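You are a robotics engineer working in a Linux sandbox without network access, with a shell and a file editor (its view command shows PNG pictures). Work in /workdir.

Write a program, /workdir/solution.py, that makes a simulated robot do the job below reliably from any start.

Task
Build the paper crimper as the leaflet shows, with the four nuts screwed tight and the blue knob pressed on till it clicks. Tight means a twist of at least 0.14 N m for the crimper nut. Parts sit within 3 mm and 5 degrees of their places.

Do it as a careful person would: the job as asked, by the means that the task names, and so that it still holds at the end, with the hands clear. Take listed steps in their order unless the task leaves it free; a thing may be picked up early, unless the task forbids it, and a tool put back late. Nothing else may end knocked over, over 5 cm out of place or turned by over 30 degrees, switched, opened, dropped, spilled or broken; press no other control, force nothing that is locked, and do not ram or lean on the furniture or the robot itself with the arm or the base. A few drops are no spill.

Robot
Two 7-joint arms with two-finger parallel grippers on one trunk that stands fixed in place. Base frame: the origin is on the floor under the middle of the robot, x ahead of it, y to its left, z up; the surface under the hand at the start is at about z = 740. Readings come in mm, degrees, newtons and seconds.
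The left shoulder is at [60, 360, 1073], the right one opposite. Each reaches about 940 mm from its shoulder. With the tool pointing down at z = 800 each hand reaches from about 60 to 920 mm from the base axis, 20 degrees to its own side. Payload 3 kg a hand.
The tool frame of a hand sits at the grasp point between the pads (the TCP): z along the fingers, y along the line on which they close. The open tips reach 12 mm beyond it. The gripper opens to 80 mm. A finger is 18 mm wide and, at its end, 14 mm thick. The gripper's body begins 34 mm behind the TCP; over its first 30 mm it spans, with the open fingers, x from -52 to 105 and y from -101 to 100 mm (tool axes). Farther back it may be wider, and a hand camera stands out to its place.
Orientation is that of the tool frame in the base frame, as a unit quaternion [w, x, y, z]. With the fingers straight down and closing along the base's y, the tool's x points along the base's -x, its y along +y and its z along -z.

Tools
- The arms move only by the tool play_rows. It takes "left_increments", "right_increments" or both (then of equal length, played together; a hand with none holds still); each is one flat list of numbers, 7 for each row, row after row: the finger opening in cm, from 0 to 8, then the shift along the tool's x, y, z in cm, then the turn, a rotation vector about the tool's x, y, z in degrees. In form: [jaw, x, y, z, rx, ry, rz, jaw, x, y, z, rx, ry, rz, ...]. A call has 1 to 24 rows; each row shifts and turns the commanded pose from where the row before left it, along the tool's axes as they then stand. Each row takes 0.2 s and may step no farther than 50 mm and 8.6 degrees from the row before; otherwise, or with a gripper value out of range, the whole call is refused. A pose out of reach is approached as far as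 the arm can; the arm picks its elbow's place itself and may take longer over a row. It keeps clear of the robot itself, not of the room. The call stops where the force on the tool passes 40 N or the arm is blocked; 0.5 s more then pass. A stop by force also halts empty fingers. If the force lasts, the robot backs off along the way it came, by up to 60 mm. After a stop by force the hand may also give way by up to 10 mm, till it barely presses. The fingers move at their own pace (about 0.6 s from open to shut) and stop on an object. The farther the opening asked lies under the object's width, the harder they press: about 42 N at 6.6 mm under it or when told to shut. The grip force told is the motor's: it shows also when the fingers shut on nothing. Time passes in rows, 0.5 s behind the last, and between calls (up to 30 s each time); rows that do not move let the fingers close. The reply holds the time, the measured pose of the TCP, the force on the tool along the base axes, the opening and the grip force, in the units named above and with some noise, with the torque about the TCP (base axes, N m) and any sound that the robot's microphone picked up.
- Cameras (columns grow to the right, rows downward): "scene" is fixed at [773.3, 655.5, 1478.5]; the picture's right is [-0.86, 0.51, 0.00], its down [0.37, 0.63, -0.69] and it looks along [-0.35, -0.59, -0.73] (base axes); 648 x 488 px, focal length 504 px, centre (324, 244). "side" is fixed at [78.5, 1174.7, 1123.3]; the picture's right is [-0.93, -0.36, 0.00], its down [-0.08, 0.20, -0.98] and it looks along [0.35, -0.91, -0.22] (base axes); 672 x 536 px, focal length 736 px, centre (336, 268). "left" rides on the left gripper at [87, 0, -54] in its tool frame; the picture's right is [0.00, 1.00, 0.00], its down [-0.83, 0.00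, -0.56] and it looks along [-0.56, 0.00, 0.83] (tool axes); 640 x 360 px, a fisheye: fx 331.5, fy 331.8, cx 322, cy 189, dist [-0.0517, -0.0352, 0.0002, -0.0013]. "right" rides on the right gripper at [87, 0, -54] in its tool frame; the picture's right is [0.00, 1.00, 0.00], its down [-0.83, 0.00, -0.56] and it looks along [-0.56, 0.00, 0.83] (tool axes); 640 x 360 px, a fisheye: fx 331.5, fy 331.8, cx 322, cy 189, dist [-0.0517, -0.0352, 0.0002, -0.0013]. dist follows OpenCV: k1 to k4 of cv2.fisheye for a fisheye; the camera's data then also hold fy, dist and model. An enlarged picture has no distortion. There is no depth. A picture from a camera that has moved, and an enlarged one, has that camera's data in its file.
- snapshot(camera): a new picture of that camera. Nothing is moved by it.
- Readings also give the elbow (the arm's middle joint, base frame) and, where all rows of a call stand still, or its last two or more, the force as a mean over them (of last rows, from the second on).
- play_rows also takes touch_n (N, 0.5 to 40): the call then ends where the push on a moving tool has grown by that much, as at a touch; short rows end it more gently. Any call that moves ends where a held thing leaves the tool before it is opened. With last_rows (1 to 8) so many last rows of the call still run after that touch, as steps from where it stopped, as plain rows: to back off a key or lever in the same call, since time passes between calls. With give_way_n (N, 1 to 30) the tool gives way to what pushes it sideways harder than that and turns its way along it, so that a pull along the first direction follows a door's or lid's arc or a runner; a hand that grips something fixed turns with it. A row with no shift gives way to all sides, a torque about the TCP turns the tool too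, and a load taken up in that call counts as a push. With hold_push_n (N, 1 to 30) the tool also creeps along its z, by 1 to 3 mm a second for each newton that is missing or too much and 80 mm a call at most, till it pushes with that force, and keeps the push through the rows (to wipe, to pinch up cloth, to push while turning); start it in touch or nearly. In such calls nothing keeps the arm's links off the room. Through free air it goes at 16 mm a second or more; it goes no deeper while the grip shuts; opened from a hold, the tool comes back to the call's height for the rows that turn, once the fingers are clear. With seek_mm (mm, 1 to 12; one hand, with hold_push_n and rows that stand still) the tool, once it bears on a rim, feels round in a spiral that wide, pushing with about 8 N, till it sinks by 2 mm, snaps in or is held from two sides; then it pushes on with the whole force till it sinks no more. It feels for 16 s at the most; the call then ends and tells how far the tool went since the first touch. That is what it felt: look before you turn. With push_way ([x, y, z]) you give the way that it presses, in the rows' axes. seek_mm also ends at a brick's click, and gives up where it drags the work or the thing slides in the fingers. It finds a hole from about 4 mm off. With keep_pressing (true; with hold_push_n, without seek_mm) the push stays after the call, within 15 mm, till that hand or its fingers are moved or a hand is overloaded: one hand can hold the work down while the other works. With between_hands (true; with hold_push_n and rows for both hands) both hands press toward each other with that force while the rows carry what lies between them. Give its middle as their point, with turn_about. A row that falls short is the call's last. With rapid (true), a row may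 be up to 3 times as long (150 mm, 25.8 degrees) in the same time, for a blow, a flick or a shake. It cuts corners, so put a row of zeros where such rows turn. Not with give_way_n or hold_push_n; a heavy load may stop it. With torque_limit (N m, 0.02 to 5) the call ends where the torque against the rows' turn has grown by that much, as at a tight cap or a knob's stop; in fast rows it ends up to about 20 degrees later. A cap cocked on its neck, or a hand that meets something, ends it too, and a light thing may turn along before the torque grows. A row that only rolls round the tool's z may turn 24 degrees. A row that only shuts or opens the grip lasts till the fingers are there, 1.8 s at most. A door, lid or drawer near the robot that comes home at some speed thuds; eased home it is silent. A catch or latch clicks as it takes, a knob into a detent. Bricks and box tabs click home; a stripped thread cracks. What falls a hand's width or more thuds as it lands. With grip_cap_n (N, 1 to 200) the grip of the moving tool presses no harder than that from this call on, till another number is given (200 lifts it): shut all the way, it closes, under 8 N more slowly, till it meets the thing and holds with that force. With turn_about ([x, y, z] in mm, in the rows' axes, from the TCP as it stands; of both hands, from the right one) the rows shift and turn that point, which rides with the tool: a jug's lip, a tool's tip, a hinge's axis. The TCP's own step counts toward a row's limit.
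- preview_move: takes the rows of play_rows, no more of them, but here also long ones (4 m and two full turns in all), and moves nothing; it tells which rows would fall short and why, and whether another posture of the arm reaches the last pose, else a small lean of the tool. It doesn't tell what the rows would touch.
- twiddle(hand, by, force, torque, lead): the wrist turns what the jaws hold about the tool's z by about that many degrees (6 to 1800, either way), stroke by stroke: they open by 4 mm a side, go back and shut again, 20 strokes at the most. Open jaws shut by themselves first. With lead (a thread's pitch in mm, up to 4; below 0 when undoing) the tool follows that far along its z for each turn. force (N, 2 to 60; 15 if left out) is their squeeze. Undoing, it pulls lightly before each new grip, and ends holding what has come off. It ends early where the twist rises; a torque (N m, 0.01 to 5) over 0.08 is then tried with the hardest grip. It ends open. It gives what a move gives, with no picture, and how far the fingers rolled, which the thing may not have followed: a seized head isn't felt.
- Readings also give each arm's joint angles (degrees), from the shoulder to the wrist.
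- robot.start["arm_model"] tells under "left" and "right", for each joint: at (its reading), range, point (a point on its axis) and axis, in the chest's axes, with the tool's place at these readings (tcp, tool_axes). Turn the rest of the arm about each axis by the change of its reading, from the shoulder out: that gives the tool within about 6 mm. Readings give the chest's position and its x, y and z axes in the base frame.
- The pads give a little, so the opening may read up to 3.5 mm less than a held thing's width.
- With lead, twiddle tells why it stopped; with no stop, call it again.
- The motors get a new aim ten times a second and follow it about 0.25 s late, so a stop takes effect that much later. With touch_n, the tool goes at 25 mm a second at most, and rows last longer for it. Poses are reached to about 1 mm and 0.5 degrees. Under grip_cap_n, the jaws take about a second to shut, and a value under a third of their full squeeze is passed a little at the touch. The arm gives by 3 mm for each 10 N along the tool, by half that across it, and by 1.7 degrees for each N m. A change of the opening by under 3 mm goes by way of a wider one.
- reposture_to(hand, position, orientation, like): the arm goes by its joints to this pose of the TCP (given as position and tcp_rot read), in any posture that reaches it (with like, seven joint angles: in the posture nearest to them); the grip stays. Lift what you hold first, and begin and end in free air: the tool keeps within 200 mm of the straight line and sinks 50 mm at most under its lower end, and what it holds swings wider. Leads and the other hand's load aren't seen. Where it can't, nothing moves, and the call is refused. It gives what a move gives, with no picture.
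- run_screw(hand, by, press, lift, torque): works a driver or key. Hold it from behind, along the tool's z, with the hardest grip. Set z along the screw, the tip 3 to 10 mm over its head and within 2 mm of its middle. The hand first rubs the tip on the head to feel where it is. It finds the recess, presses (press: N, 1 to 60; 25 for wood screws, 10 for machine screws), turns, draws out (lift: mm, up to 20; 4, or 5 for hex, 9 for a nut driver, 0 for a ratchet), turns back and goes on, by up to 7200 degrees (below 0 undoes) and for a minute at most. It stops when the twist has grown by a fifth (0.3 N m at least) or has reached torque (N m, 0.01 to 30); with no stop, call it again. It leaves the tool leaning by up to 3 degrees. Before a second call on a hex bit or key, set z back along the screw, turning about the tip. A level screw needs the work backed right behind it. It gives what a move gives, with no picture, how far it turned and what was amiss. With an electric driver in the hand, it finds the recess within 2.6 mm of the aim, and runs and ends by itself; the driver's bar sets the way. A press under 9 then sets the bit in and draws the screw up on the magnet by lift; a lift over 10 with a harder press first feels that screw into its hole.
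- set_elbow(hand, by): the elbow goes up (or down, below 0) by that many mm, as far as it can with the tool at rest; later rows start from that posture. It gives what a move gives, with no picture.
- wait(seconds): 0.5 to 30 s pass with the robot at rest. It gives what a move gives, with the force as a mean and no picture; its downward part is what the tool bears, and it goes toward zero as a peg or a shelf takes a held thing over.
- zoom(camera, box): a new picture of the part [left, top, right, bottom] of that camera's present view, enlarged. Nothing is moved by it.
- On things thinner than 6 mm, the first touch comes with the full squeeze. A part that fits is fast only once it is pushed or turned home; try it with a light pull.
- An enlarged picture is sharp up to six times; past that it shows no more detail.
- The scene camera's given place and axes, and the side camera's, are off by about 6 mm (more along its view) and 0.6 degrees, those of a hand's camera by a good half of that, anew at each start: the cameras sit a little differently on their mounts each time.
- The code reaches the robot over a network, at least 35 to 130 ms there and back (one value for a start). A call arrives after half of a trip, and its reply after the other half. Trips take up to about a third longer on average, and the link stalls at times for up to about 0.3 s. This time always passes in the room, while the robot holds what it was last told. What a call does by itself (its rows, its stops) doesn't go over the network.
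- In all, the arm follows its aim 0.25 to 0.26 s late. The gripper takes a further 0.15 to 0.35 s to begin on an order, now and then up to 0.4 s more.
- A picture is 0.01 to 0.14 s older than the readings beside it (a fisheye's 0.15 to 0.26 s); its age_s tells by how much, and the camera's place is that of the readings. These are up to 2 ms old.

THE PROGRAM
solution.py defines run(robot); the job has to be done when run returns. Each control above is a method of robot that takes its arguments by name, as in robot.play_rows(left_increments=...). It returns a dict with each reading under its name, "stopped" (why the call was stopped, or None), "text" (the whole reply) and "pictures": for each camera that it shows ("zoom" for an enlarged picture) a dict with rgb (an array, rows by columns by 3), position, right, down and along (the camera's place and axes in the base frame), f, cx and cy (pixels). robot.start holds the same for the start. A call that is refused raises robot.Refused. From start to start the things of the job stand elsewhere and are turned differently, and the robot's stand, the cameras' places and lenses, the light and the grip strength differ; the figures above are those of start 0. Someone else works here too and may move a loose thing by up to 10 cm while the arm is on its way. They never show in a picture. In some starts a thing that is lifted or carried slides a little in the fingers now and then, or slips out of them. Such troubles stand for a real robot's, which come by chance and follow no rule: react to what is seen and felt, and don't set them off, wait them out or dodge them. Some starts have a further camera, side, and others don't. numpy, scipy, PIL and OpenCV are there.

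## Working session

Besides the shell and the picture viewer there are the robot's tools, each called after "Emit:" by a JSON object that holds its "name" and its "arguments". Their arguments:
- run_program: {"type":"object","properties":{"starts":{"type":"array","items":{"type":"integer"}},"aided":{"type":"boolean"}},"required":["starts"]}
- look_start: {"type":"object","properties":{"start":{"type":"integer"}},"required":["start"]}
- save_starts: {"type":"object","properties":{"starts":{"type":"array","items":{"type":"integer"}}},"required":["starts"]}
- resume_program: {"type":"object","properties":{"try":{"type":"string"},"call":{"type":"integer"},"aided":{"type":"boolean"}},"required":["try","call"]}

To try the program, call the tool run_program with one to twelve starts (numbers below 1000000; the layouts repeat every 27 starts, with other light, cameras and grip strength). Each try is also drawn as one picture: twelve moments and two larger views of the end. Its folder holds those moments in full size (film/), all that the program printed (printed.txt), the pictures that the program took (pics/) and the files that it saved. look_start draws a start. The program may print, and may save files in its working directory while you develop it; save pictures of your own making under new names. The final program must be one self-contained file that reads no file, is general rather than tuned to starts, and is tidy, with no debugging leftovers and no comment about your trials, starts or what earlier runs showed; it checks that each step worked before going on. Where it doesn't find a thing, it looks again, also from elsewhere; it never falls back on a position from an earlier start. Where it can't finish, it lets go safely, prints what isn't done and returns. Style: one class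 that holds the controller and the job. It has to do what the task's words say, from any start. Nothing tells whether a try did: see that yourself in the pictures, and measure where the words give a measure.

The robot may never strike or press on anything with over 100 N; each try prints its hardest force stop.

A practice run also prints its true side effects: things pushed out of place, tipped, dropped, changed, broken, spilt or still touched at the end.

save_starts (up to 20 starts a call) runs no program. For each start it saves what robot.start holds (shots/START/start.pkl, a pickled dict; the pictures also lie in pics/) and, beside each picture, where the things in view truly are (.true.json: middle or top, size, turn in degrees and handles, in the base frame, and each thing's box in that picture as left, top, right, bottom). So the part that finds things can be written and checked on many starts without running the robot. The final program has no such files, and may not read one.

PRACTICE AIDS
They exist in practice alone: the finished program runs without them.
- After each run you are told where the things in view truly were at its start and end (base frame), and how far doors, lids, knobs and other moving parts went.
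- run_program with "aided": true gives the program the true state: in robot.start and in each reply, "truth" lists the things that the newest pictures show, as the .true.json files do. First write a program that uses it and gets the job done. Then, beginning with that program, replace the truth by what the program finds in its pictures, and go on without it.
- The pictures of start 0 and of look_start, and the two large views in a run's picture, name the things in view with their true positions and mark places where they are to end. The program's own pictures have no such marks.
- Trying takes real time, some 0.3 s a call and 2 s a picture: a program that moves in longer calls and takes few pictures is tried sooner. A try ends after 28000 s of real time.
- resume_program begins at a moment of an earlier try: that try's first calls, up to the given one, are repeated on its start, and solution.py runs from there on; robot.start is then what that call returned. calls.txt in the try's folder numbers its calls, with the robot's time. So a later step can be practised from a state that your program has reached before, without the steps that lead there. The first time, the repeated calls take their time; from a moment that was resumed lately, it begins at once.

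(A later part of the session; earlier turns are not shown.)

```bash
cd /workdir; cat src/20_geom.py src/45_grasp.py src/50_motion.py
```

```text
# ---------------------------------------------------------------- poses and boxes

def pose(rotation=None, position=(0, 0, 0)):
    matrix = np.eye(4)
    if rotation is not None:
        matrix[:3, :3] = rotation
    matrix[:3, 3] = position
    return matrix


def shift(x=0.0, y=0.0, z=0.0):
    return pose(None, (x, y, z))


def turn(x=0.0, y=0.0, z=0.0):
    """The pose that turns by this rotation vector."""
    return pose(cv2.Rodrigues(np.radians([float(x), float(y), float(z)]))[0])


def rotation_vector(matrix):
    return Rotation.from_matrix(matrix[:3, :3]).as_rotvec(degrees=True)


def apply(matrix, points):
    return np.asarray(points, float) @ matrix[:3, :3].T + matrix[:3, 3]


def unit(vector):
    return vector / np.maximum(norm(vector, axis=-1, keepdims=True), 1e-9)


def lean_of(axes):
    """The angle between directions and straight up."""
    return np.degrees(np.arccos(np.clip(axes[..., 2], -1, 1)))


def apart(first, second):
    """The level distance between two poses."""
    return norm(first[:2, 3] - second[:2, 3])


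def heading(matrix):
    return np.degrees(np.arctan2(matrix[1, 0], matrix[0, 0]))


X, Y, Z = np.eye(3)
SHOULDER = np.array([60.0, 360.0, 1073.0])
# How much nearer to its shoulder than is easy a wrist may come. The right elbow has no room to give way.
CRAMP = {"left": 270, "right": 200}
DOWN = pose(np.diag([-1.0, 1.0, -1.0]))
MOUNT = pose(np.array([[0, -0.8270, -0.5622], [1, 0, 0], [0, -0.5622, 0.8270]]), (87, 0, -54.3))


def tool_pose(position, twist=0.0, swing=(0, 0, 0)):
    """A tool that points down, is twisted about the vertical and then swung aside."""
    return shift(*position) @ turn(*swing) @ turn(z=twist) @ DOWN


def azimuth(hand, position):
    """The direction in which a place lies from a shoulder."""
    away = position - SHOULDER * (1, SIDE[hand], 1)
    return np.degrees(np.arctan2(away[..., 1], away[..., 0]))


def wrist_of(hand, tools):
    """Roughly where the wrist is at these tool poses, counted from the shoulder, and how its hinge lies."""
    along = tools[..., :3, 2]
    flange = tools[..., :3, 3] - 207 * along - SHOULDER * (1, SIDE[hand], 1)
    hinge = np.cross(unit(unit(flange) - 0.8 * Z), along) + 0.4 * unit(np.cross(Z, flange))
    return flange - 88 * unit(np.cross(along, hinge)), hinge


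def winding(hand, tools):
    """Roughly how far the last joint of an arm is from the middle of its range at these tool poses."""
    hinge = wrist_of(hand, tools)[1]
    roll = np.degrees(np.arctan2((hinge * tools[..., :3, 0]).sum(-1), (hinge * tools[..., :3, 1]).sum(-1)))
    return (45 * SIDE[hand] - roll + 180) % 360 - 180


def strain(hand, tools):
    """How awkward tool poses are for an arm: about 0 where they are easy, over 1 where out of reach."""
    wrist = wrist_of(hand, tools)[0]
    stretch, cramp = (norm(wrist, axis=-1) - 420) / 300, (420 - norm(wrist[..., :2], axis=-1)) / CRAMP[hand]
    return np.max([stretch, cramp, abs(winding(hand, tools)) / 155], axis=0) ** 4


def tool_coordinates(hand, tool, wound=None):
    """Position, twist and swing of a tool pose as one vector, with the twist as the arm has to wind it."""
    twist = np.degrees(np.arctan2(-tool[1, 0] - tool[0, 1], tool[1, 1] - tool[0, 0]))
    about = azimuth(hand, tool[:3, 3]) - 45 * SIDE[hand] + (winding(hand, tool) if wound is None else wound)
    swing = unit(np.cross(-Z, tool[:3, 2])) * lean_of(-tool[:3, 2])
    return np.r_[tool[:3, 3], twist + 360 * round((about - twist) / 360), swing]


def even_steps(stops, step, step_angle=8.0):
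    """Coordinates in even steps from the first stop through the others."""
    path = []
    for start, end in zip(stops, stops[1:]):
        change = end - start
        count = np.ceil(max(norm(change[:3]) / step, (abs(change[3]) + norm(change[4:])) / step_angle) - 1e-6)
        path += list(start + np.outer(np.arange(1, count + 1) / count, change))
    return path


def tools_at(path):
    return [tool_pose(coordinates[:3], coordinates[3], coordinates[4:]) for coordinates in path]


def crossing(hand, start, end, height, detour):
    """Coordinates above a start and an end and in between, in a bow that keeps away from the shoulder."""
    ends = np.array([start, end])
    ends[:, 2] = np.maximum(ends[:, 2], height)
    stops = np.linspace(*ends, 2 + bool(detour) + int(norm((end - start)[:2]) / 160))
    stops[:, 0] -= detour * np.sin(np.linspace(0, np.pi, len(stops)))
    away = stops[:, :2] - SHOULDER[:2] * (1, SIDE[hand])
    radii = norm(away, axis=1)
    stops[:, :2] += unit(away) * np.maximum(np.linspace(*np.minimum(radii[[0, -1]], 400), len(stops)) - radii, 0)[:, None]
    return list(stops)


def facing(point, distance, twist=0.0, swing=(0, 0, 0), ahead=34.0):
    """The tool pose whose camera sees a point from that far, so many degrees ahead of the tool's axis."""
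    sight = MOUNT[:3, 3] + distance * np.array([-np.sin(np.radians(ahead)), 0, np.cos(np.radians(ahead))])
    return tool_pose(point, twist, swing) @ shift(*-sight)


def box(frame, low, high):
    """A box as a 4 x 4 array: its pose, with the half sizes in the last row."""
    low, high = np.array(low, float), np.array(high, float)
    result = frame @ shift(*(low + high) / 2)
    result[3, :3] = np.abs(high - low) / 2
    return result


def moved(frame, boxes):
    result = np.array(boxes).reshape(-1, 4, 4)
    result[:, :3] = frame[:3, :3] @ result[:, :3]
    result[:, :3, 3] += frame[:3, 3]
    return result


def corners(boxes):
    signs = np.array(list(product((-1, 1), repeat=3)))
    return np.array([(signs * b[3, :3]) @ b[:3, :3].T + b[:3, 3] for b in boxes])


def clearance(first, second):
    """The least gap between two sets of boxes, by separating axes; below 0 where they overlap."""
    first, second = np.asarray(first), np.asarray(second)
    if not len(first) or not len(second):
        return np.inf
    spans = [np.einsum("nij,nj->ni", np.abs(b[:, :3, :3]), b[:, 3, :3]) for b in (first, second)]
    apart = first[:, None, :3, 3] - second[None, :, :3, 3]
    rough = (np.abs(apart) - spans[0][:, None] - spans[1][None]).max(2)
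    i, j = np.nonzero(rough < 25)
    if not len(i):
        return rough.min()
    a, b = first[i, :3, :3].transpose(0, 2, 1), second[j, :3, :3].transpose(0, 2, 1)
    axes = unit(np.concatenate([a, b, np.cross(a[:, :, None], b[:, None]).reshape(-1, 9, 3)], 1))
    gaps = np.abs(axes @ apart[i, j, :, None])[..., 0]
    for frames, halves in ((a, first[i, 3, :3]), (b, second[j, 3, :3])):
        gaps -= (np.abs(axes @ frames.transpose(0, 2, 1)) * halves[:, None]).sum(2)
    gaps[norm(axes, axis=2) < 0.5] = -np.inf
    return min(gaps.max(1).min(), 25)


HAND_BODY = [box(np.eye(4), (-21, -102, -60), (21, 102, -34)),
             box(np.eye(4), (-31, -104, -125), (31, 102, -60)),
             box(np.eye(4), (-53, -17, -85), (-28, 17, -44)),
             box(MOUNT, (-13, -14, -28), (13, 14, 0)),
             box(np.eye(4), (30, -6, -100), (80, 6, -68)),
             box(np.eye(4), (-44, -92, -150), (44, 92, -108)),
             box(np.eye(4), (-46, -46, -270), (46, 46, -108))]

# The leaflet's frame lies on the table under the middle of its lower edge.
LEAFLET_SLOPE = turn(y=-65)
LEAFLET_FACE = [box(LEAFLET_SLOPE, (10, -220, -2), (300, 220, 0))]
LEAFLET_BODY = [box(LEAFLET_SLOPE, (0, -214, -20), (296, 214, 4)), box(np.eye(4), (80, -214, 0), (196, 214, 170))]


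def finger_boxes(gap):
    return [box(np.eye(4), (-width, side * gap / 2, back), (width, side * (gap / 2 + thickness), front))
            for side in (1, -1) for width, thickness, back, front in
            ((9, 15, -9, 12), (10, 20, -14, -5), (10.5, 25, -34, -14))]


def part_boxes(kind):
    half = np.array(HALF[kind], float)
    boxes = [box(np.eye(4), -half, half)]
    if kind in ROLLERS:
        boxes.append(box(np.eye(4), (-5, -5, SHAFT_ENDS[kind][0]), (5, 5, SHAFT_ENDS[kind][1])))
    return boxes


def lowest_point(kind, frame):
    """The height of the lowest point of a part in this pose."""
    up, half = frame[2, :3], HALF[kind]
    if kind in BEARINGS:
        return frame[2, 3] - np.abs(up) @ half
    return frame[2, 3] + min(z * up[2] - radius * norm(up[:2]) for radius, z in ROUND_OUTLINE[kind])


# ---------------------------------------------------------------- grasps and seats

def grasps(kind):
    """The tool poses that hold a part, in its frame; each with the width between the pads and a cost."""
    half, found = np.array(HALF[kind]), []
    if kind in BEARINGS:
        closings = [(turn(), 0.0), (turn(z=90), 0.4), (turn(x=90), 0.4)]
    else:
        closings = [(turn(z=angle), 0.0) for angle in range(15, 195, 30 if kind == KNOB else 15)]
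    for (closing, cost), angle, flip in product(closings, range(0, 360, 15), (0, 180)):
        tool = closing @ turn(y=angle) @ DOWN @ turn(z=flip)
        if kind in BEARINGS:
            height, back = 0, 1 + np.min(half / (abs(tool[:3, 2]) + 1e-9))
            width = 2 * abs(tool[:3, 1]) @ half
        else:
            height, back, width = ROUND_GRIP[kind]
        found.append((shift(z=height) @ tool @ shift(z=-back), width, cost))
    return found


def likenesses(kind):
    """The turns after which a part looks the same."""
    if kind not in BEARINGS:
        return [turn(z=angle) for angle in range(0, 360, 30)]
    return [turn(), turn(z=180)] + [turn(x=180), turn(y=180)] * (kind == MIDDLE)


def make_seats():
    """The places of the parts in the crimper's frame, step by step as on the leaflet.

    Each has the way in, how far the part is engaged along that way, and how far it may slide by itself.
    """
    def seat(kind, frame, way=-Z):
        engaged = 15 if kind == KNOB else POST_TOP - lowest_point(kind, frame)
        return SimpleNamespace(kind=kind, frame=frame, way=way, engaged=engaged,
                               slide=engaged / 2 * (kind in BEARINGS), filled=False, done=False)

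    def pair(kind, height):
        return [seat(kind, shift(0, y, height)) for y in (POST_Y, -POST_Y)]

    return [pair(LOWER, 26), [seat(DRIVE, shift(z=38) @ turn(x=-90))],
            pair(MIDDLE, 51.5), [seat(TOP, shift(z=65) @ turn(x=-90))],
            pair(CAP, 73), [seat(NUT, shift(x, y, 95)) for x, y in POSTS],
            [seat(KNOB, shift(0, -100.5, 38) @ turn(x=90) @ turn(z=15), Y)]]


class CrimperBuilder:
    """The robot's controls, what is known of the table, and the job. A setback raises RuntimeError."""

    def __init__(self, robot):
        self.robot, self.state = robot, robot.start
        self.opening = {hand: 80.0 for hand in HANDS}
        self.mount = {hand: MOUNT for hand in HANDS}
        self.level = {}
        self.base = self.board = self.leaflet = self.held = None
        self.sightings, self.dead_ends, self.snags = [], [], []
        self.surveys, self.clicked = 0, False
        self.steps = make_seats()
        self.seats = [seat for step in self.steps for seat in step]

    # ------------------------------------------------------------ what stands where

    def crimper(self):
        things = [box(self.base, (x - 3, y - 3, 0), (x + 3, y + 3, POST_TOP)) for x, y in POSTS]
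        for seat in self.seats:
            if seat.filled:
                things += list(moved(self.base @ seat.frame, part_boxes(seat.kind)))
        return things

    def fixed_things(self):
        if self.base is None:
            return []
        ground = [box(self.board, (-163, -373, -20), (163, 373, 0)),
                  box(self.board, (-900, -900, -30), (900, 900, -BOARD_THICKNESS)),
                  box(self.board, (-900, WALL_Y - 100, 0), (900, WALL_Y, 900)),
                  box(self.base, (-48, -82, 0), (48, 82, PLATE_TOP))]
        forks = [box(self.board, (x - 16, y - 8, 0), (x + 16, y + 8, 22)) for x, y in FORKS]
        return ground + forks + self.crimper() + list(moved(self.leaflet, LEAFLET_BODY))

    def missing_kinds(self):
        return {seat.kind for seat in self.seats if not seat.filled}

    def sightings_beside(self, boxes):
        """The sightings of parts that are still needed, except for those at these boxes."""
        return [sighting for sighting in self.sightings if sighting.kind in self.missing_kinds()
                and clearance([box(sighting.frame, (0, 0, -20), (0, 0, 10))], boxes) > 13]

    def loose_things(self, but=()):
        """Rough boxes round the parts that were sighted, except for those at the given boxes."""
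        return self.snags + [box(one.frame, (*np.negative(FOOTPRINT[one.kind]), -22), (*FOOTPRINT[one.kind], 12))
                             for one in self.sightings_beside(but) if one.score > 0.7]

    def off_board(self, points):
        """How far points lie outside the board; below 0 where they are on it."""
        return (abs(apply(inv(self.board), points)[..., :2]) - (160, 370)).max(-1)

    # ------------------------------------------------------------ moving

    def tool(self, hand):
        rotation = Rotation.from_quat(np.roll(self.state[hand + "_tcp_rot"], -1)).as_matrix()
        return pose(rotation, self.state[hand + "_position"])

    def coordinates(self, hand, tool=None):
        """The coordinates of a hand, or of a pose that it takes without unwinding its wrist."""
        wound = SIDE[hand] * (self.state[hand + "_joint angles"][6] + 45)
        return tool_coordinates(hand, self.tool(hand) if tool is None else tool, wound)

    def gap(self, hand):
        return self.state[hand + "_finger_gap"]

    def load(self, hand):
        """The boxes of what a hand holds, in its own frame."""
        if self.held is None or self.held.hand != hand:
            return []
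        return list(moved(self.held.part, part_boxes(self.held.kind)))

    def rows(self, hand, stops, step, step_angle=8.4):
        """The rows that take a hand from where it is through these coordinates."""
        path = tools_at(even_steps([self.coordinates(hand), *stops], step, step_angle))
        steps = [inv(last) @ tool for last, tool in zip([self.tool(hand)] + path, path)]
        return [[self.opening[hand] / 10, *step[:3, 3] / 10, *rotation_vector(step)] for step in steps]

    def play(self, hand, stops, step=49.0, rest=0, **options):
        """Moves a hand through some coordinates and rests for some rows; tells whether it got through."""
        rows = self.rows(hand, stops, step) + rest * [[self.opening[hand] / 10] + 6 * [0.0]]
        for first in range(0, len(rows), 24):
            increments = {hand + "_increments": np.ravel(rows[first:first + 24]).tolist()}
            self.state = self.robot.play_rows(**increments, **options)
            sounds = self.state["text"].partition("heard")[2]
            self.clicked |= "snap" in sounds or "click" in sounds
            if self.state["stopped"]:
                return False
        return True

    def move(self, hand, goal, **options):
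        return self.play(hand, [self.coordinates(hand, goal)], **options)

    def feel(self, hand, goal, force=TOUCH):
        """Moves slowly toward a pose until the hand touches something; tells whether it got there."""
        return self.move(hand, goal, step=4, touch_n=force)

    def shifted(self, hand, offset):
        return shift(*offset) @ self.tool(hand)

    def set_fingers(self, hand, opening):
        self.opening[hand] = min(opening, 80)
        self.play(hand, [], rest=3)

    def steady(self, hand):
        """Waits till a hand has come to rest."""
        for _ in range(4):
            before = self.tool(hand)
            self.play(hand, [], rest=1)
            if norm(self.tool(hand)[:3, 3] - before[:3, 3]) < 0.4:
                return

    def reaches(self, hand, stops):
        if strain(hand, np.array(stops)).max() > 1:
            return False
        self.park(OTHER[hand])
        stops = [tool_coordinates(hand, stop) for stop in stops]
        rows = self.rows(hand, crossing(hand, self.coordinates(hand), stops[0], 900, 0) + stops, 400, 60)
        reply = self.robot.preview_move(**{hand + "_increments": np.ravel(rows).tolist()})
        return "fall short" not in reply["text"]

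    def route(self, hand, goal):
        """The coordinates of a path that rises, crosses over the loose parts and clear of all else, and sinks to a pose."""
        start, end = self.coordinates(hand), tool_coordinates(hand, goal)
        shape = HAND_BODY + finger_boxes(max(self.opening[hand], self.gap(hand))) + self.load(hand)
        things = self.fixed_things() + [box(np.eye(4), (0, -900, 0), (1200, 900, TABLE_Z + 42))]
        for height, detour in ((0, 0), (840, 0), (870, 0), (900, 0), (940, 0), (900, 100), (940, 180),
                               (1000, 100), (1050, 0)):
            stops = crossing(hand, start, end, height, detour)
            if all(clearance(moved(tool, shape), things) > 18 for tool in tools_at(stops + even_steps(stops, 20))):
                return even_steps([start, *stops, end], 43, 7.5)
        raise RuntimeError(f"there is no clear way for the {hand} hand")

    def raise_elbow(self, hand):
        """Brings an elbow back over its arm, for it wanders sideways, toward the wall, as the hand turns."""
        joints = np.array(self.state[hand + "_joint angles"])
        if abs(joints[2]) > 14 and strain(hand, self.tool(hand)) < 1:
            with suppress(self.robot.Refused):
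                self.state = self.robot.reposture_to(
                    hand=hand, position=self.state[hand + "_position"], orientation=self.state[hand + "_tcp_rot"],
                    like=(joints + joints[2] * np.array([1.2, 0, -1.2, 0, 0, 0, 0])).tolist())

    def go(self, hand, goal):
        path = self.route(hand, goal)
        for first in range(0, len(path), 8):
            if not self.play(hand, path[first:first + 8]):
                raise RuntimeError(f"the {hand} hand was stopped on its way: {self.state['stopped']}")
            self.raise_elbow(hand)
        miss = inv(self.tool(hand)) @ goal
        if norm(miss[:3, 3]) > 12 or norm(rotation_vector(miss)) > 4:
            raise RuntimeError(f"the {hand} hand did not get where it was sent")

    def park(self, hand):
        wall = WALL_Y + (20 if self.board is None else self.board[1, 3])
        parking = tool_pose((400, 480, 1020) if hand == "left" else (450, max(-480, wall + 200), 1020))
        if norm(parking[:3, 3] - self.tool(hand)[:3, 3]) > 30:
            self.go(hand, parking)

    def travel(self, hand, goal):
        """Takes a hand to a pose and brings it to rest there, with the other hand out of the way."""
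        self.park(OTHER[hand])
        self.go(hand, goal)
        self.steady(hand)
```

```bash
cd /workdir; cat src/60_looking.py src/70_handling.py
```

```text
    # ------------------------------------------------------------ looking

    def picture(self, hand, points=None):
        """A picture from a hand's camera, enlarged to the region that holds these points."""
        if points is not None:
            lens = self.robot.start["pictures"][hand]
            pixels = to_pixels(lens, apply(inv(self.tool(hand) @ self.mount[hand]), points))
            size, side = np.array(lens["rgb"].shape[1::-1]), max(np.ptp(pixels, axis=0).max(), 60)
            if side <= size.min():
                corner = np.clip((pixels.min(0) + pixels.max(0) - side) / 2, 0, size - side)
                return self.robot.zoom(camera=hand, box=[int(v) for v in (*corner, *corner + side)])["pictures"]["zoom"]
        return self.robot.snapshot(camera=hand)["pictures"][hand]

    def view_of(self, hand, picture, grain=1.0, shading=1.0):
        tool = pose((camera_of(picture) @ inv(MOUNT))[:3, :3], self.tool(hand)[:3, 3])
        view = make_view(picture, tool, self.mount[hand], grain, shading)
        return without(view, moved(tool, finger_boxes(self.gap(hand))))

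    def close_views(self, hand, kind, points):
        """A coarse and a fine view of a thing that lies among these points."""
        picture = self.picture(hand, points)
        detail = picture["f"] / norm(np.mean(points, 0) - picture["position"])
        return [self.view_of(hand, picture, max(1, detail / wanted), SHADING[kind])
                for wanted in (2.3 if kind == NUT else 1.5, 4)]

    def measure(self, hand, kind, guess, spread, axes=np.eye(4), hidden=()):
        """Fits a thing near a guess from where the hand stands, first coarsely and then finely."""
        margin = (2 * max(spread[:3]) + 3) * np.r_[np.eye(3), -np.eye(3)]
        points = (apply(guess, MODELS[kind].edges[0])[:, None] + margin).reshape(-1, 3)
        coarse, fine = (without(view, hidden) for view in self.close_views(hand, kind, points))
        found = fit(kind, [coarse], guess, spread, axes)
        found.frame, found.view = fit(kind, [fine], found.frame, spread, axes, search=False).frame, fine
        return found

    def measure_base(self, hand):
        """Measures where the base stands now, for it slides easily."""
        guess = shift(*self.base[:2, 3], self.level[hand]) @ turn(z=heading(self.base))
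        for spread in (2, 8, 20):
            found = self.measure(hand, BASE, guess, (spread, spread, 0.2, 0.05, 0.05, spread / 2),
                                 hidden=moved(self.tool(hand), self.load(hand)))
            if found.score > 0.4:
                self.base = shift(*found.frame[:2, 3], self.level[hand]) @ turn(z=heading(found.frame))
                return
        raise RuntimeError("the base is not where it was")

    def measure_held(self):
        """Measures how the part sits in the fingers, where it may have slid."""
        held, tool, fits = self.held, self.tool(self.held.hand), []
        self.check_grip()
        for spread in (1, 4):
            fits.append(self.measure(held.hand, held.kind, tool @ held.part,
                                     (2 * spread, 0.3, spread, 0.4, 2.5 * spread, 0.4), tool))
            if fits[0].score > 0.65:
                break
        found = fits[-1] if fits[-1].score > fits[0].score + 0.06 else fits[0]
        if found.score < 0.3:
            raise RuntimeError(f"the {held.kind} has turned in the fingers")
        held.part = inv(found.view.tool) @ found.frame

    def height_in(self, hand, seat):
        """How far a part is seen short of its seat. If no look shows it, the seat counts as empty again."""
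        spread = (*0.7 + 3 * abs(seat.way), 1, 10 if seat.kind == KNOB else 1, 1)
        for twist in (None, 0, 50, -50):
            if twist is not None:
                middle = apply(self.base, seat.frame[:3, 3])
                self.travel(hand, facing(middle, 200, azimuth(hand, middle) + twist))
                self.measure_base(hand)
            for height in np.arange(2, min(seat.engaged, 30) + 8, 8):
                found = self.measure(hand, seat.kind, self.base @ shift(*-height * seat.way) @ seat.frame, spread, self.base)
                miss = (seat.frame - inv(self.base) @ found.frame)[:3, 3]
                if found.score > SEEN[seat.kind] and miss @ seat.way > -4 and norm(np.cross(miss, seat.way)) < 4:
                    return miss @ seat.way
        seat.filled = False
        raise RuntimeError(f"the {seat.kind} is not seen in its place")

    def calibrate(self, hand):
        """Finds out how a camera sits on its hand by looking at the base from all round."""
        middle, fits = apply(self.base, (0, 0, POST_TOP)), []
        ahead = azimuth(hand, middle)
        for distance, twist, swing, aside in CALIBRATION_STOPS:
            stop = facing(middle, distance, ahead + twist, apply(turn(z=ahead), swing), 27) @ shift(y=aside)
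            if self.reaches(hand, [stop]):
                self.travel(hand, stop)
                fits.append(self.measure(hand, BASE, self.base, (6, 6, 5, 0.5, 0.5, 2)))
        fits = [found for found in fits if found.score > 0.5]
        if len(fits) < 4:
            raise RuntimeError(f"the {hand} camera has too few good views of the base")
        self.mount[hand], self.base = calibrated(fits, self.base)
        self.level[hand] = self.base[2, 3]
        self.board[2, 3], self.leaflet[2, 3] = self.level[hand], self.level[hand] - BOARD_THICKNESS

    # ------------------------------------------------------------ finding

    def survey(self):
        """Looks over the whole table, each time from other places, and notes where everything is."""
        dx, dy = SURVEY_SHIFTS[self.surveys % len(SURVEY_SHIFTS)]
        self.surveys, views = self.surveys + 1, []
        for hand, x, y in SURVEY_STOPS:
            self.opening[hand] = 80
            distance, swing = (440, 0) if x > 500 else (400, 25)
            self.travel(hand, facing((x + dx, y + dy, TABLE_Z + 10), distance, swing=(0, swing, 0)))
            views.append(self.view_of(hand, self.picture(hand)))
        level = np.mean(list(self.level.values()) or TABLE_Z + BOARD_THICKNESS)
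        guesses = [shift(*greenest_place(views)[:2], level) @ turn(z=angle) @ shift(y=aside)
                   for angle, aside in ((0, 0), (0, 25), (0, -25), (15, 0), (-15, 0))]
        guesses += [] if self.base is None else [self.base]
        found = max((fit(BASE, views, guess, (10, 10, 0.5, 0.05, 0.05, 5)) for guess in guesses),
                    key=lambda option: option.score)
        if found.score < 0.3:
            raise RuntimeError("the base was not found")
        self.base = shift(*found.frame[:2, 3], level) @ turn(z=heading(found.frame))
        self.board = fit(BOARD, views, self.base, (12, 12, 0.1, 0.01, 0.01, 2)).frame
        self.leaflet = fit(LEAFLET, views, self.board @ shift(165, 0, -BOARD_THICKNESS), (1, 40, 0.1, 0.01, 0.3, 1.5)).frame
        self.sightings = []
        for view in views:
            self.note(view)

    def note(self, view):
        """Spots parts in a view. They replace earlier sightings where it sees well, and are returned."""
        features, steepness = from_above(without(view, self.crimper() + list(moved(self.leaflet, LEAFLET_FACE))))
        wood = (self.off_board(MAP) < -10) & (abs(apply(inv(self.board), MAP)[..., 1]) > 125) & (steepness > 0.5)
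        if wood.sum() < 300:
            return []
        masks = colour_masks(features, np.median(features[wood], 0))
        fresh = [sighting for kind in self.missing_kinds() for sighting in spot(kind, masks[kind] * (steepness > 0.6))]
        well_seen = cv2.erode(np.float32(steepness), np.ones((35, 35))) > 0.8
        self.sightings = fresh + [old for old in self.sightings if not well_seen[map_cell(old.frame)]]
        return fresh

    def misses_at(self, sighting):
        return sum(kind == sighting.kind and apart(frame, sighting.frame) < 25 for kind, frame in self.dead_ends)

    def promise(self, sighting):
        """How likely a sighting is to be a part: less so far from the board, above all toward the robot."""
        far_off = max(0, self.off_board(sighting.frame[:3, 3]) - 40)
        toward_robot = sighting.frame[0, 3] < self.board[0, 3] - 200
        return sighting.score - far_off / (50 if toward_robot else 250) - 0.3 * self.misses_at(sighting)

    def viewpoints(self, point, span, skip):
        """A hand and two poses side by side from which it sees a place; the best ones may be skipped."""
        options, things, crimper = [], self.fixed_things(), self.crimper()
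        for hand, twist, (ahead, swing) in product(HANDS, (0, 45, -45, 90, -90), ((26, 0), (38, 0), (38, 20))):
            tool = facing(point, 205 + span / 2, twist, turn(z=twist)[:3, 1] * swing, ahead)
            pair = sorted((tool @ shift(y=side * 45) for side in (1, -1)), key=lambda stop: apart(stop, self.tool(hand)))
            sight = [box(shift(*place), (-12, -12, -6), (12, 12, 6))
                     for stop in pair for place in np.linspace(point, (stop @ MOUNT)[:3, 3], 12)[1:]]
            cost = (strain(hand, np.array(pair)).max() + abs(point[1] - SHOULDER[1] * SIDE[hand]) / 500
                    + abs(twist) / 200 + (ahead + swing) / 100 + (clearance(sight, crimper) < 0))
            options.append((cost, hand, pair))
        for _, hand, pair in sorted(options, key=lambda option: option[0])[2 * skip:]:
            if all(clearance(moved(stop, HAND_BODY), things) > 20 for stop in pair) and self.reaches(hand, pair):
                return hand, pair
        return None, []

    def inspect(self, sighting):
        """The pose of the part at a sighting, from two close looks, or None if there is none."""
        kind, patch, eye, views = sighting.kind, sighting.frame, None, []
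        span = max(HALF[kind]) + 18 + 20 * (kind in ROLLERS)
        hand, stops = self.viewpoints(patch[:3, 3], span, self.misses_at(sighting))
        for stop in stops:
            self.opening[hand] = 80
            self.travel(hand, stop)
            near = [fresh for fresh in self.note(self.view_of(hand, self.picture(hand)))
                    if fresh.kind == kind and apart(fresh.frame, sighting.frame) < 30]
            if near:
                patch, eye = max(near, key=lambda fresh: fresh.score).frame, apply(self.tool(hand), MOUNT[:3, 3])
            views.append(self.close_views(hand, kind, apply(patch, span * np.r_[np.eye(3), -np.eye(3)]))[0])
        if eye is None:
            return None
        sunk = np.clip(self.off_board(patch[:3, 3]) / 30 + 0.5, 0, 1)
        on_plate = all(abs((inv(self.base) @ patch)[:2, 3]) < (48, 82))
        ground = self.board[2, 3] - sunk * BOARD_THICKNESS + on_plate * PLATE_TOP
        return lying_pose(kind, views, patch, unit(patch[:3, 3] - eye), ground)

    def find(self, kind):
        """The pose of a loose part of this kind."""
        for least in (0.55, 0.4, 0.25):
            for _ in range(5):
                best = max((one for one in self.sightings if one.kind == kind), key=self.promise, default=None)
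                if best is None or self.promise(best) < least:
                    break
                frame = self.inspect(best)
                if frame is not None:
                    return frame
                self.dead_ends.append((kind, best.frame))
            self.survey()
        raise RuntimeError(f"no {kind} was found")

    # ------------------------------------------------------------ planning

    def holds(self, kind, frame):
        """The ways to pick a part up that clear all fixed things, each with a cost."""
        fixed, loose, found = self.fixed_things(), self.loose_things(but=moved(frame, part_boxes(kind))), []
        for grasp, width, cost in grasps(kind):
            lean = lean_of(-(frame @ grasp)[:3, 2])
            if lean > 55 or abs((frame @ grasp)[2, 1]) > 0.35:
                continue
            shape = HAND_BODY + finger_boxes(width + FINGER_ROOM)
            for back in (0, 2.5, 5):
                tool = frame @ grasp @ shift(z=-back)
                if clearance(moved(tool, shape), fixed) > 1.5:
                    cost += (lean / 45) ** 2 + back / 15 + max(0, 3 - clearance(moved(tool, shape), loose)) / 15
                    found += [SimpleNamespace(kind=kind, hand=hand, tool=tool, part=inv(tool) @ frame, width=width,
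                                              cost=cost + strain(hand, tool), reached=None) for hand in HANDS]
                    break
        return found

    def release_height(self, hold, seat, frame, neighbours):
        """How near to its seat the hand can bring a part before the hand touches anything."""
        shape, things = HAND_BODY + finger_boxes(hold.width + FINGER_ROOM), self.fixed_things() + neighbours
        for height in np.arange(np.ceil(seat.engaged), -1, -1):
            if clearance(moved(self.base @ shift(*-seat.way * height) @ frame @ inv(hold.part), shape), things) < 2:
                return height + 1
        return 0

    def has_room(self, hold, goal, frame):
        """Whether a hand can bring a part into a goal and let go of it there."""
        if goal.seat:
            return self.release_height(hold, goal.seat, inv(self.base) @ frame, goal.neighbours) <= goal.seat.slide
        hand = list(moved(frame @ inv(hold.part), HAND_BODY + finger_boxes(hold.width + FINGER_ROOM)))
        part = list(moved(frame, part_boxes(hold.kind)))
        return (clearance(hand, self.fixed_things()) > 2 and clearance(part, self.crimper()) > 15
                and clearance(hand + part, goal.neighbours) > 0)

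    def options(self, holds, goals):
        """Yields holds, goals and poses of the part in them that leave the hand room, the easiest first."""
        if not holds or not goals:
            return
        targets = [(goal, goal.frame @ likeness) for goal in goals for likeness in likenesses(holds[0].kind)]
        frames, prices = np.array([frame for _, frame in targets]), np.array([goal.cost for goal, _ in targets])
        costs = []
        for hold in holds:
            tools = frames @ inv(hold.part)
            leans, strains = lean_of(-tools[:, :3, 2]), strain(hold.hand, tools)
            usable = (leans < 80) & (strains < 1) & (tools[:, 2, 0] > -0.55) & (abs(tools[:, 2, 1]) < 0.35)
            if goals[0].seat:
                usable &= (tools[:, 2, 0] > -0.3) & (hold.kind != KNOB or hold.hand == "right")
            costs.append(np.where(usable, hold.cost + prices + 1.2 * (leans / 45) ** 2 + strains, np.inf))
        costs = np.array(costs)
        for i, j in zip(*np.unravel_index(np.argsort(costs, axis=None)[:3000], costs.shape)):
            if costs[i, j] < np.inf and holds[i].reached is not False and self.has_room(holds[i], *targets[j]):
                yield holds[i], *targets[j]

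    def choose(self, options):
        """The first of these options that the arm can reach, or None."""
        for hold, goal, frame in islice(options, 30):
            hold.reached = hold.reached or self.reaches(hold.hand, [shift(z=50) @ hold.tool, hold.tool])
            tool = frame @ inv(hold.part)
            if hold.reached and self.reaches(hold.hand, [shift(z=100) @ tool, tool]):
                return hold, goal, frame
        return None

    def free_spots(self, kind, roll, neighbours):
        """Goals on the emptiest spots of the board for a part that is rolled so far from upright."""
        def cost_of(spot):
            room = min(apart(spot, thing) - thing[3, :2].max() / 2 for thing in neighbours + self.crimper())
            efforts = [strain(hand, tool_pose(spot[:3, 3], azimuth(hand, spot[:3, 3]))) for hand in HANDS]
            return max(0, 110 - room) / 40 + max(efforts)

        def lying(spot, frame):
            return shift(z=spot[2, 3] - lowest_point(kind, frame)) @ frame

        spots, goals = [self.board @ shift(x, y) for x in (-115, -65, -15, 35) for y in range(-120, 321, 40)], []
        for spot, angle in product(sorted(spots, key=cost_of)[:8], range(0, 360, 30)):
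            cost, rest = cost_of(spot), lying(spot, spot @ turn(z=angle) @ turn(x=roll))
            goals += [SimpleNamespace(frame=lying(spot, rest @ turn(x=tilt)), rest=rest, seat=None,
                                      cost=cost + abs(tilt) / 30, neighbours=neighbours) for tilt in (0, 15, -15)]
        return goals

    def choose_spot(self, holds, neighbours, seats=()):
        """A plan to put a part down on a free spot, if possible so that it can go on into a seat from there."""
        verdicts = {}

        def leads_on(goal):
            key = goal.rest.tobytes()
            if key not in verdicts:
                verdicts[key] = any(self.options(self.holds(holds[0].kind, goal.rest), seats))
            return verdicts[key]

        for picky, roll in product((True, False) if seats else (False,), (0, 90, 180)):
            if holds and (holds[0].kind not in ROLLERS or roll == 90):
                options = self.options(holds, self.free_spots(holds[0].kind, roll, neighbours))
                plan = self.choose(option for option in options if not picky or leads_on(option[1]))
                if plan:
                    return plan
        return None

    # ------------------------------------------------------------ handling

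    def check_grip(self):
        if not -4.5 < self.gap(self.held.hand) - self.held.width < 2.5:
            raise RuntimeError(f"the {self.held.kind} is not held as it should be")

    def pick(self, hold):
        hand, kind = hold.hand, hold.kind
        closing = hold.tool[:3, 1]
        near = shift(*16 * unit(Z - closing * closing[2]))
        self.opening[hand] = 80
        self.travel(hand, shift(z=40) @ near @ hold.tool)
        frame = hold.tool @ hold.part
        found = self.measure(hand, kind, frame, (1.5, 1.5, 0.7, 1, 1, 2))
        if found.score < 0.3 or apart(found.frame, frame) > 5:
            self.note(self.view_of(hand, self.picture(hand)))
            raise RuntimeError(f"the {kind} is no longer where it was")
        frame[:3, 3] = found.frame[:3, 3]
        grasp = frame @ inv(hold.part)
        self.opening[hand] = min(80, hold.width + FINGER_ROOM)
        self.move(hand, shift(z=22) @ near @ grasp, rest=1)
        if self.feel(hand, near @ grasp):
            self.feel(hand, grasp)
        if self.tool(hand)[2, 3] > grasp[2, 3] + 4:
            self.snags += list(moved(self.shifted(hand, -5 * Z), finger_boxes(self.gap(hand))))
            self.move(hand, shift(z=40) @ near @ grasp)
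            raise RuntimeError(f"a finger met something beside the {kind}")
        hold.part[:3, 3] = (inv(self.tool(hand)) @ frame)[:3, 3] * (1, 0, 1)
        self.set_fingers(hand, 0)
        self.held, self.snags, hold.origin = hold, [], frame
        self.move(hand, self.shifted(hand, 15 * Z), step=8)
        self.move(hand, self.shifted(hand, 45 * Z))
        self.check_grip()
        self.sightings = self.sightings_beside(moved(frame, part_boxes(kind)))

    def let_go(self):
        held, self.held = self.held, None
        self.set_fingers(held.hand, max(held.width, self.gap(held.hand)) + FINGER_ROOM)

    def put_down(self, frame):
        hand, kind, goal = self.held.hand, self.held.kind, frame @ inv(self.held.part)
        self.travel(hand, shift(z=45) @ goal)
        self.feel(hand, shift(z=-4) @ goal, 3)
        self.let_go()
        self.move(hand, self.shifted(hand, 60 * Z), step=20)
        self.sightings.append(SimpleNamespace(kind=kind, frame=shift(*frame[:2, 3], MAP[0, 0, 2]), score=1.1))

    def insert(self, seat, frame):
        """Brings the held part into its seat, where it is to have this pose in the crimper's frame."""
        held, hand = self.held, self.held.hand

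        def aim(height):
            return self.base @ shift(*-seat.way * height) @ frame @ inv(held.part)

        def height_now():
            return (frame - inv(self.base) @ self.tool(hand) @ held.part)[:3, 3] @ seat.way

        def lookout():
            hover = aim(seat.engaged + 12)
            return shift(z=max(0, self.base[2, 3] + POST_TOP + 35 - hover[2, 3])) @ hover

        self.travel(hand, lookout())
        for attempt in range(3):
            self.measure_base(hand)
            self.measure_held()
            release = self.release_height(held, seat, frame, self.loose_things())
            if release > seat.slide + 3:
                raise RuntimeError(f"the {seat.kind} sits too badly in the fingers")
            way, depth = self.base[:3, :3] @ seat.way, release or -1.5
            self.move(hand, aim(seat.engaged + 12), step=15)
            if seat.kind == KNOB:
                self.back_up()
            if all(self.feel(hand, aim(seat.engaged + gap)) for gap in (8, 5, 2)):
                self.feel(hand, aim(depth))
            if attempt and height_now() > seat.engaged - 3:
                self.play(hand, [], rest=3, hold_push_n=8, seek_mm=3, push_way=(way @ self.tool(hand)[:3, :3]).tolist())
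            if release + 3 < height_now() < seat.engaged - 3:
                self.feel(hand, self.shifted(hand, way * (height_now() - depth)), 2 * TOUCH)
            if seat.kind == KNOB and height_now() < seat.engaged - 3:
                self.press_till_click(hand, way)
            home = self.clicked if seat.kind == KNOB else height_now() < max(release + 4, seat.slide)
            # A part that slips from the fingers here may well drop into its seat; a look will tell.
            seat.filled = home or self.gap(hand) < held.width / 2
            if seat.filled:
                self.let_go()
            self.move(hand, self.shifted(hand, -way * (seat.engaged + 12 - height_now())), step=15)
            if seat.kind == KNOB:
                self.move("left", self.shifted("left", 30 * way))
            self.move(hand, lookout())
            if seat.filled:
                return
            self.steady(hand)
        raise RuntimeError(f"the {seat.kind} does not go into its place")

    def back_up(self):
        """Sets the left fingertips against the far bearings, so that the knob's push does not move the base."""
        def against(distance):
            return self.base @ tool_pose((0, POST_Y + distance, 46), 90, (-60, 0, 0))

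        self.opening["left"], self.clicked = 24, False
        self.go("left", against(45))
        self.move("left", against(15), step=2, touch_n=3)

    def press_till_click(self, hand, way):
        for force in (15, 28):
            if not self.clicked:
                self.move(hand, self.shifted(hand, 15 * way), step=1.5, touch_n=force)

    def over(self, seat, height):
        """The tool pose that points down at a seated part from this far above its top."""
        top = -lowest_point(seat.kind, pose(seat.frame[:3, :3]))
        return tool_pose(apply(self.base, seat.frame[:3, 3] + (top + height) * Z))

    def hand_for(self, tool):
        return min(HANDS, key=lambda hand: strain(hand, tool) + apart(self.tool(hand), tool) / 2000)

    def settle(self, seat):
        """Sees that a part has reached its seat, and nudges it down with the fingertips where it hangs."""
        hand = min(HANDS, key=lambda one: apart(self.tool(one), self.base @ seat.frame))
        self.set_fingers(hand, 80)
        height = self.height_in(hand, seat)
        if height < 3:
            return
        if seat.kind != KNOB:
            hand = self.hand_for(self.over(seat, 0))
            self.opening[hand] = 0
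            self.travel(hand, self.over(seat, POST_TOP + 35 - seat.frame[2, 3]))
            self.feel(hand, self.over(seat, 11), 2 * TOUCH)
            self.move(hand, self.over(seat, POST_TOP + 35 - seat.frame[2, 3]), step=15)
        raise RuntimeError(f"the {seat.kind} has not reached its place")

    def tighten(self, seat):
        """Runs a nut down its thread until it is tight, and sees that it has reached the cap."""
        seat.frame[2, 3], tight = TIGHT_NUT_Z, False
        hand = self.hand_for(self.over(seat, 0))
        for torque in TORQUES:
            self.opening[hand] = ROUND_GRIP[NUT][2] + FINGER_ROOM
            self.travel(hand, self.over(seat, 40))
            self.measure_base(hand)
            height = max(0, self.height_in(hand, seat) - 1)
            if tight and height < 2:
                return
            self.go(hand, self.over(seat, 40))
            if all(self.feel(hand, self.over(seat, height + gap)) for gap in (16, 8, 0)):
                self.state = self.robot.twiddle(hand=hand, by=1800, force=15, torque=torque, lead=1.0)
                tight = "rose to the torque" in self.state["text"]
        raise RuntimeError("a nut does not get tight")
```

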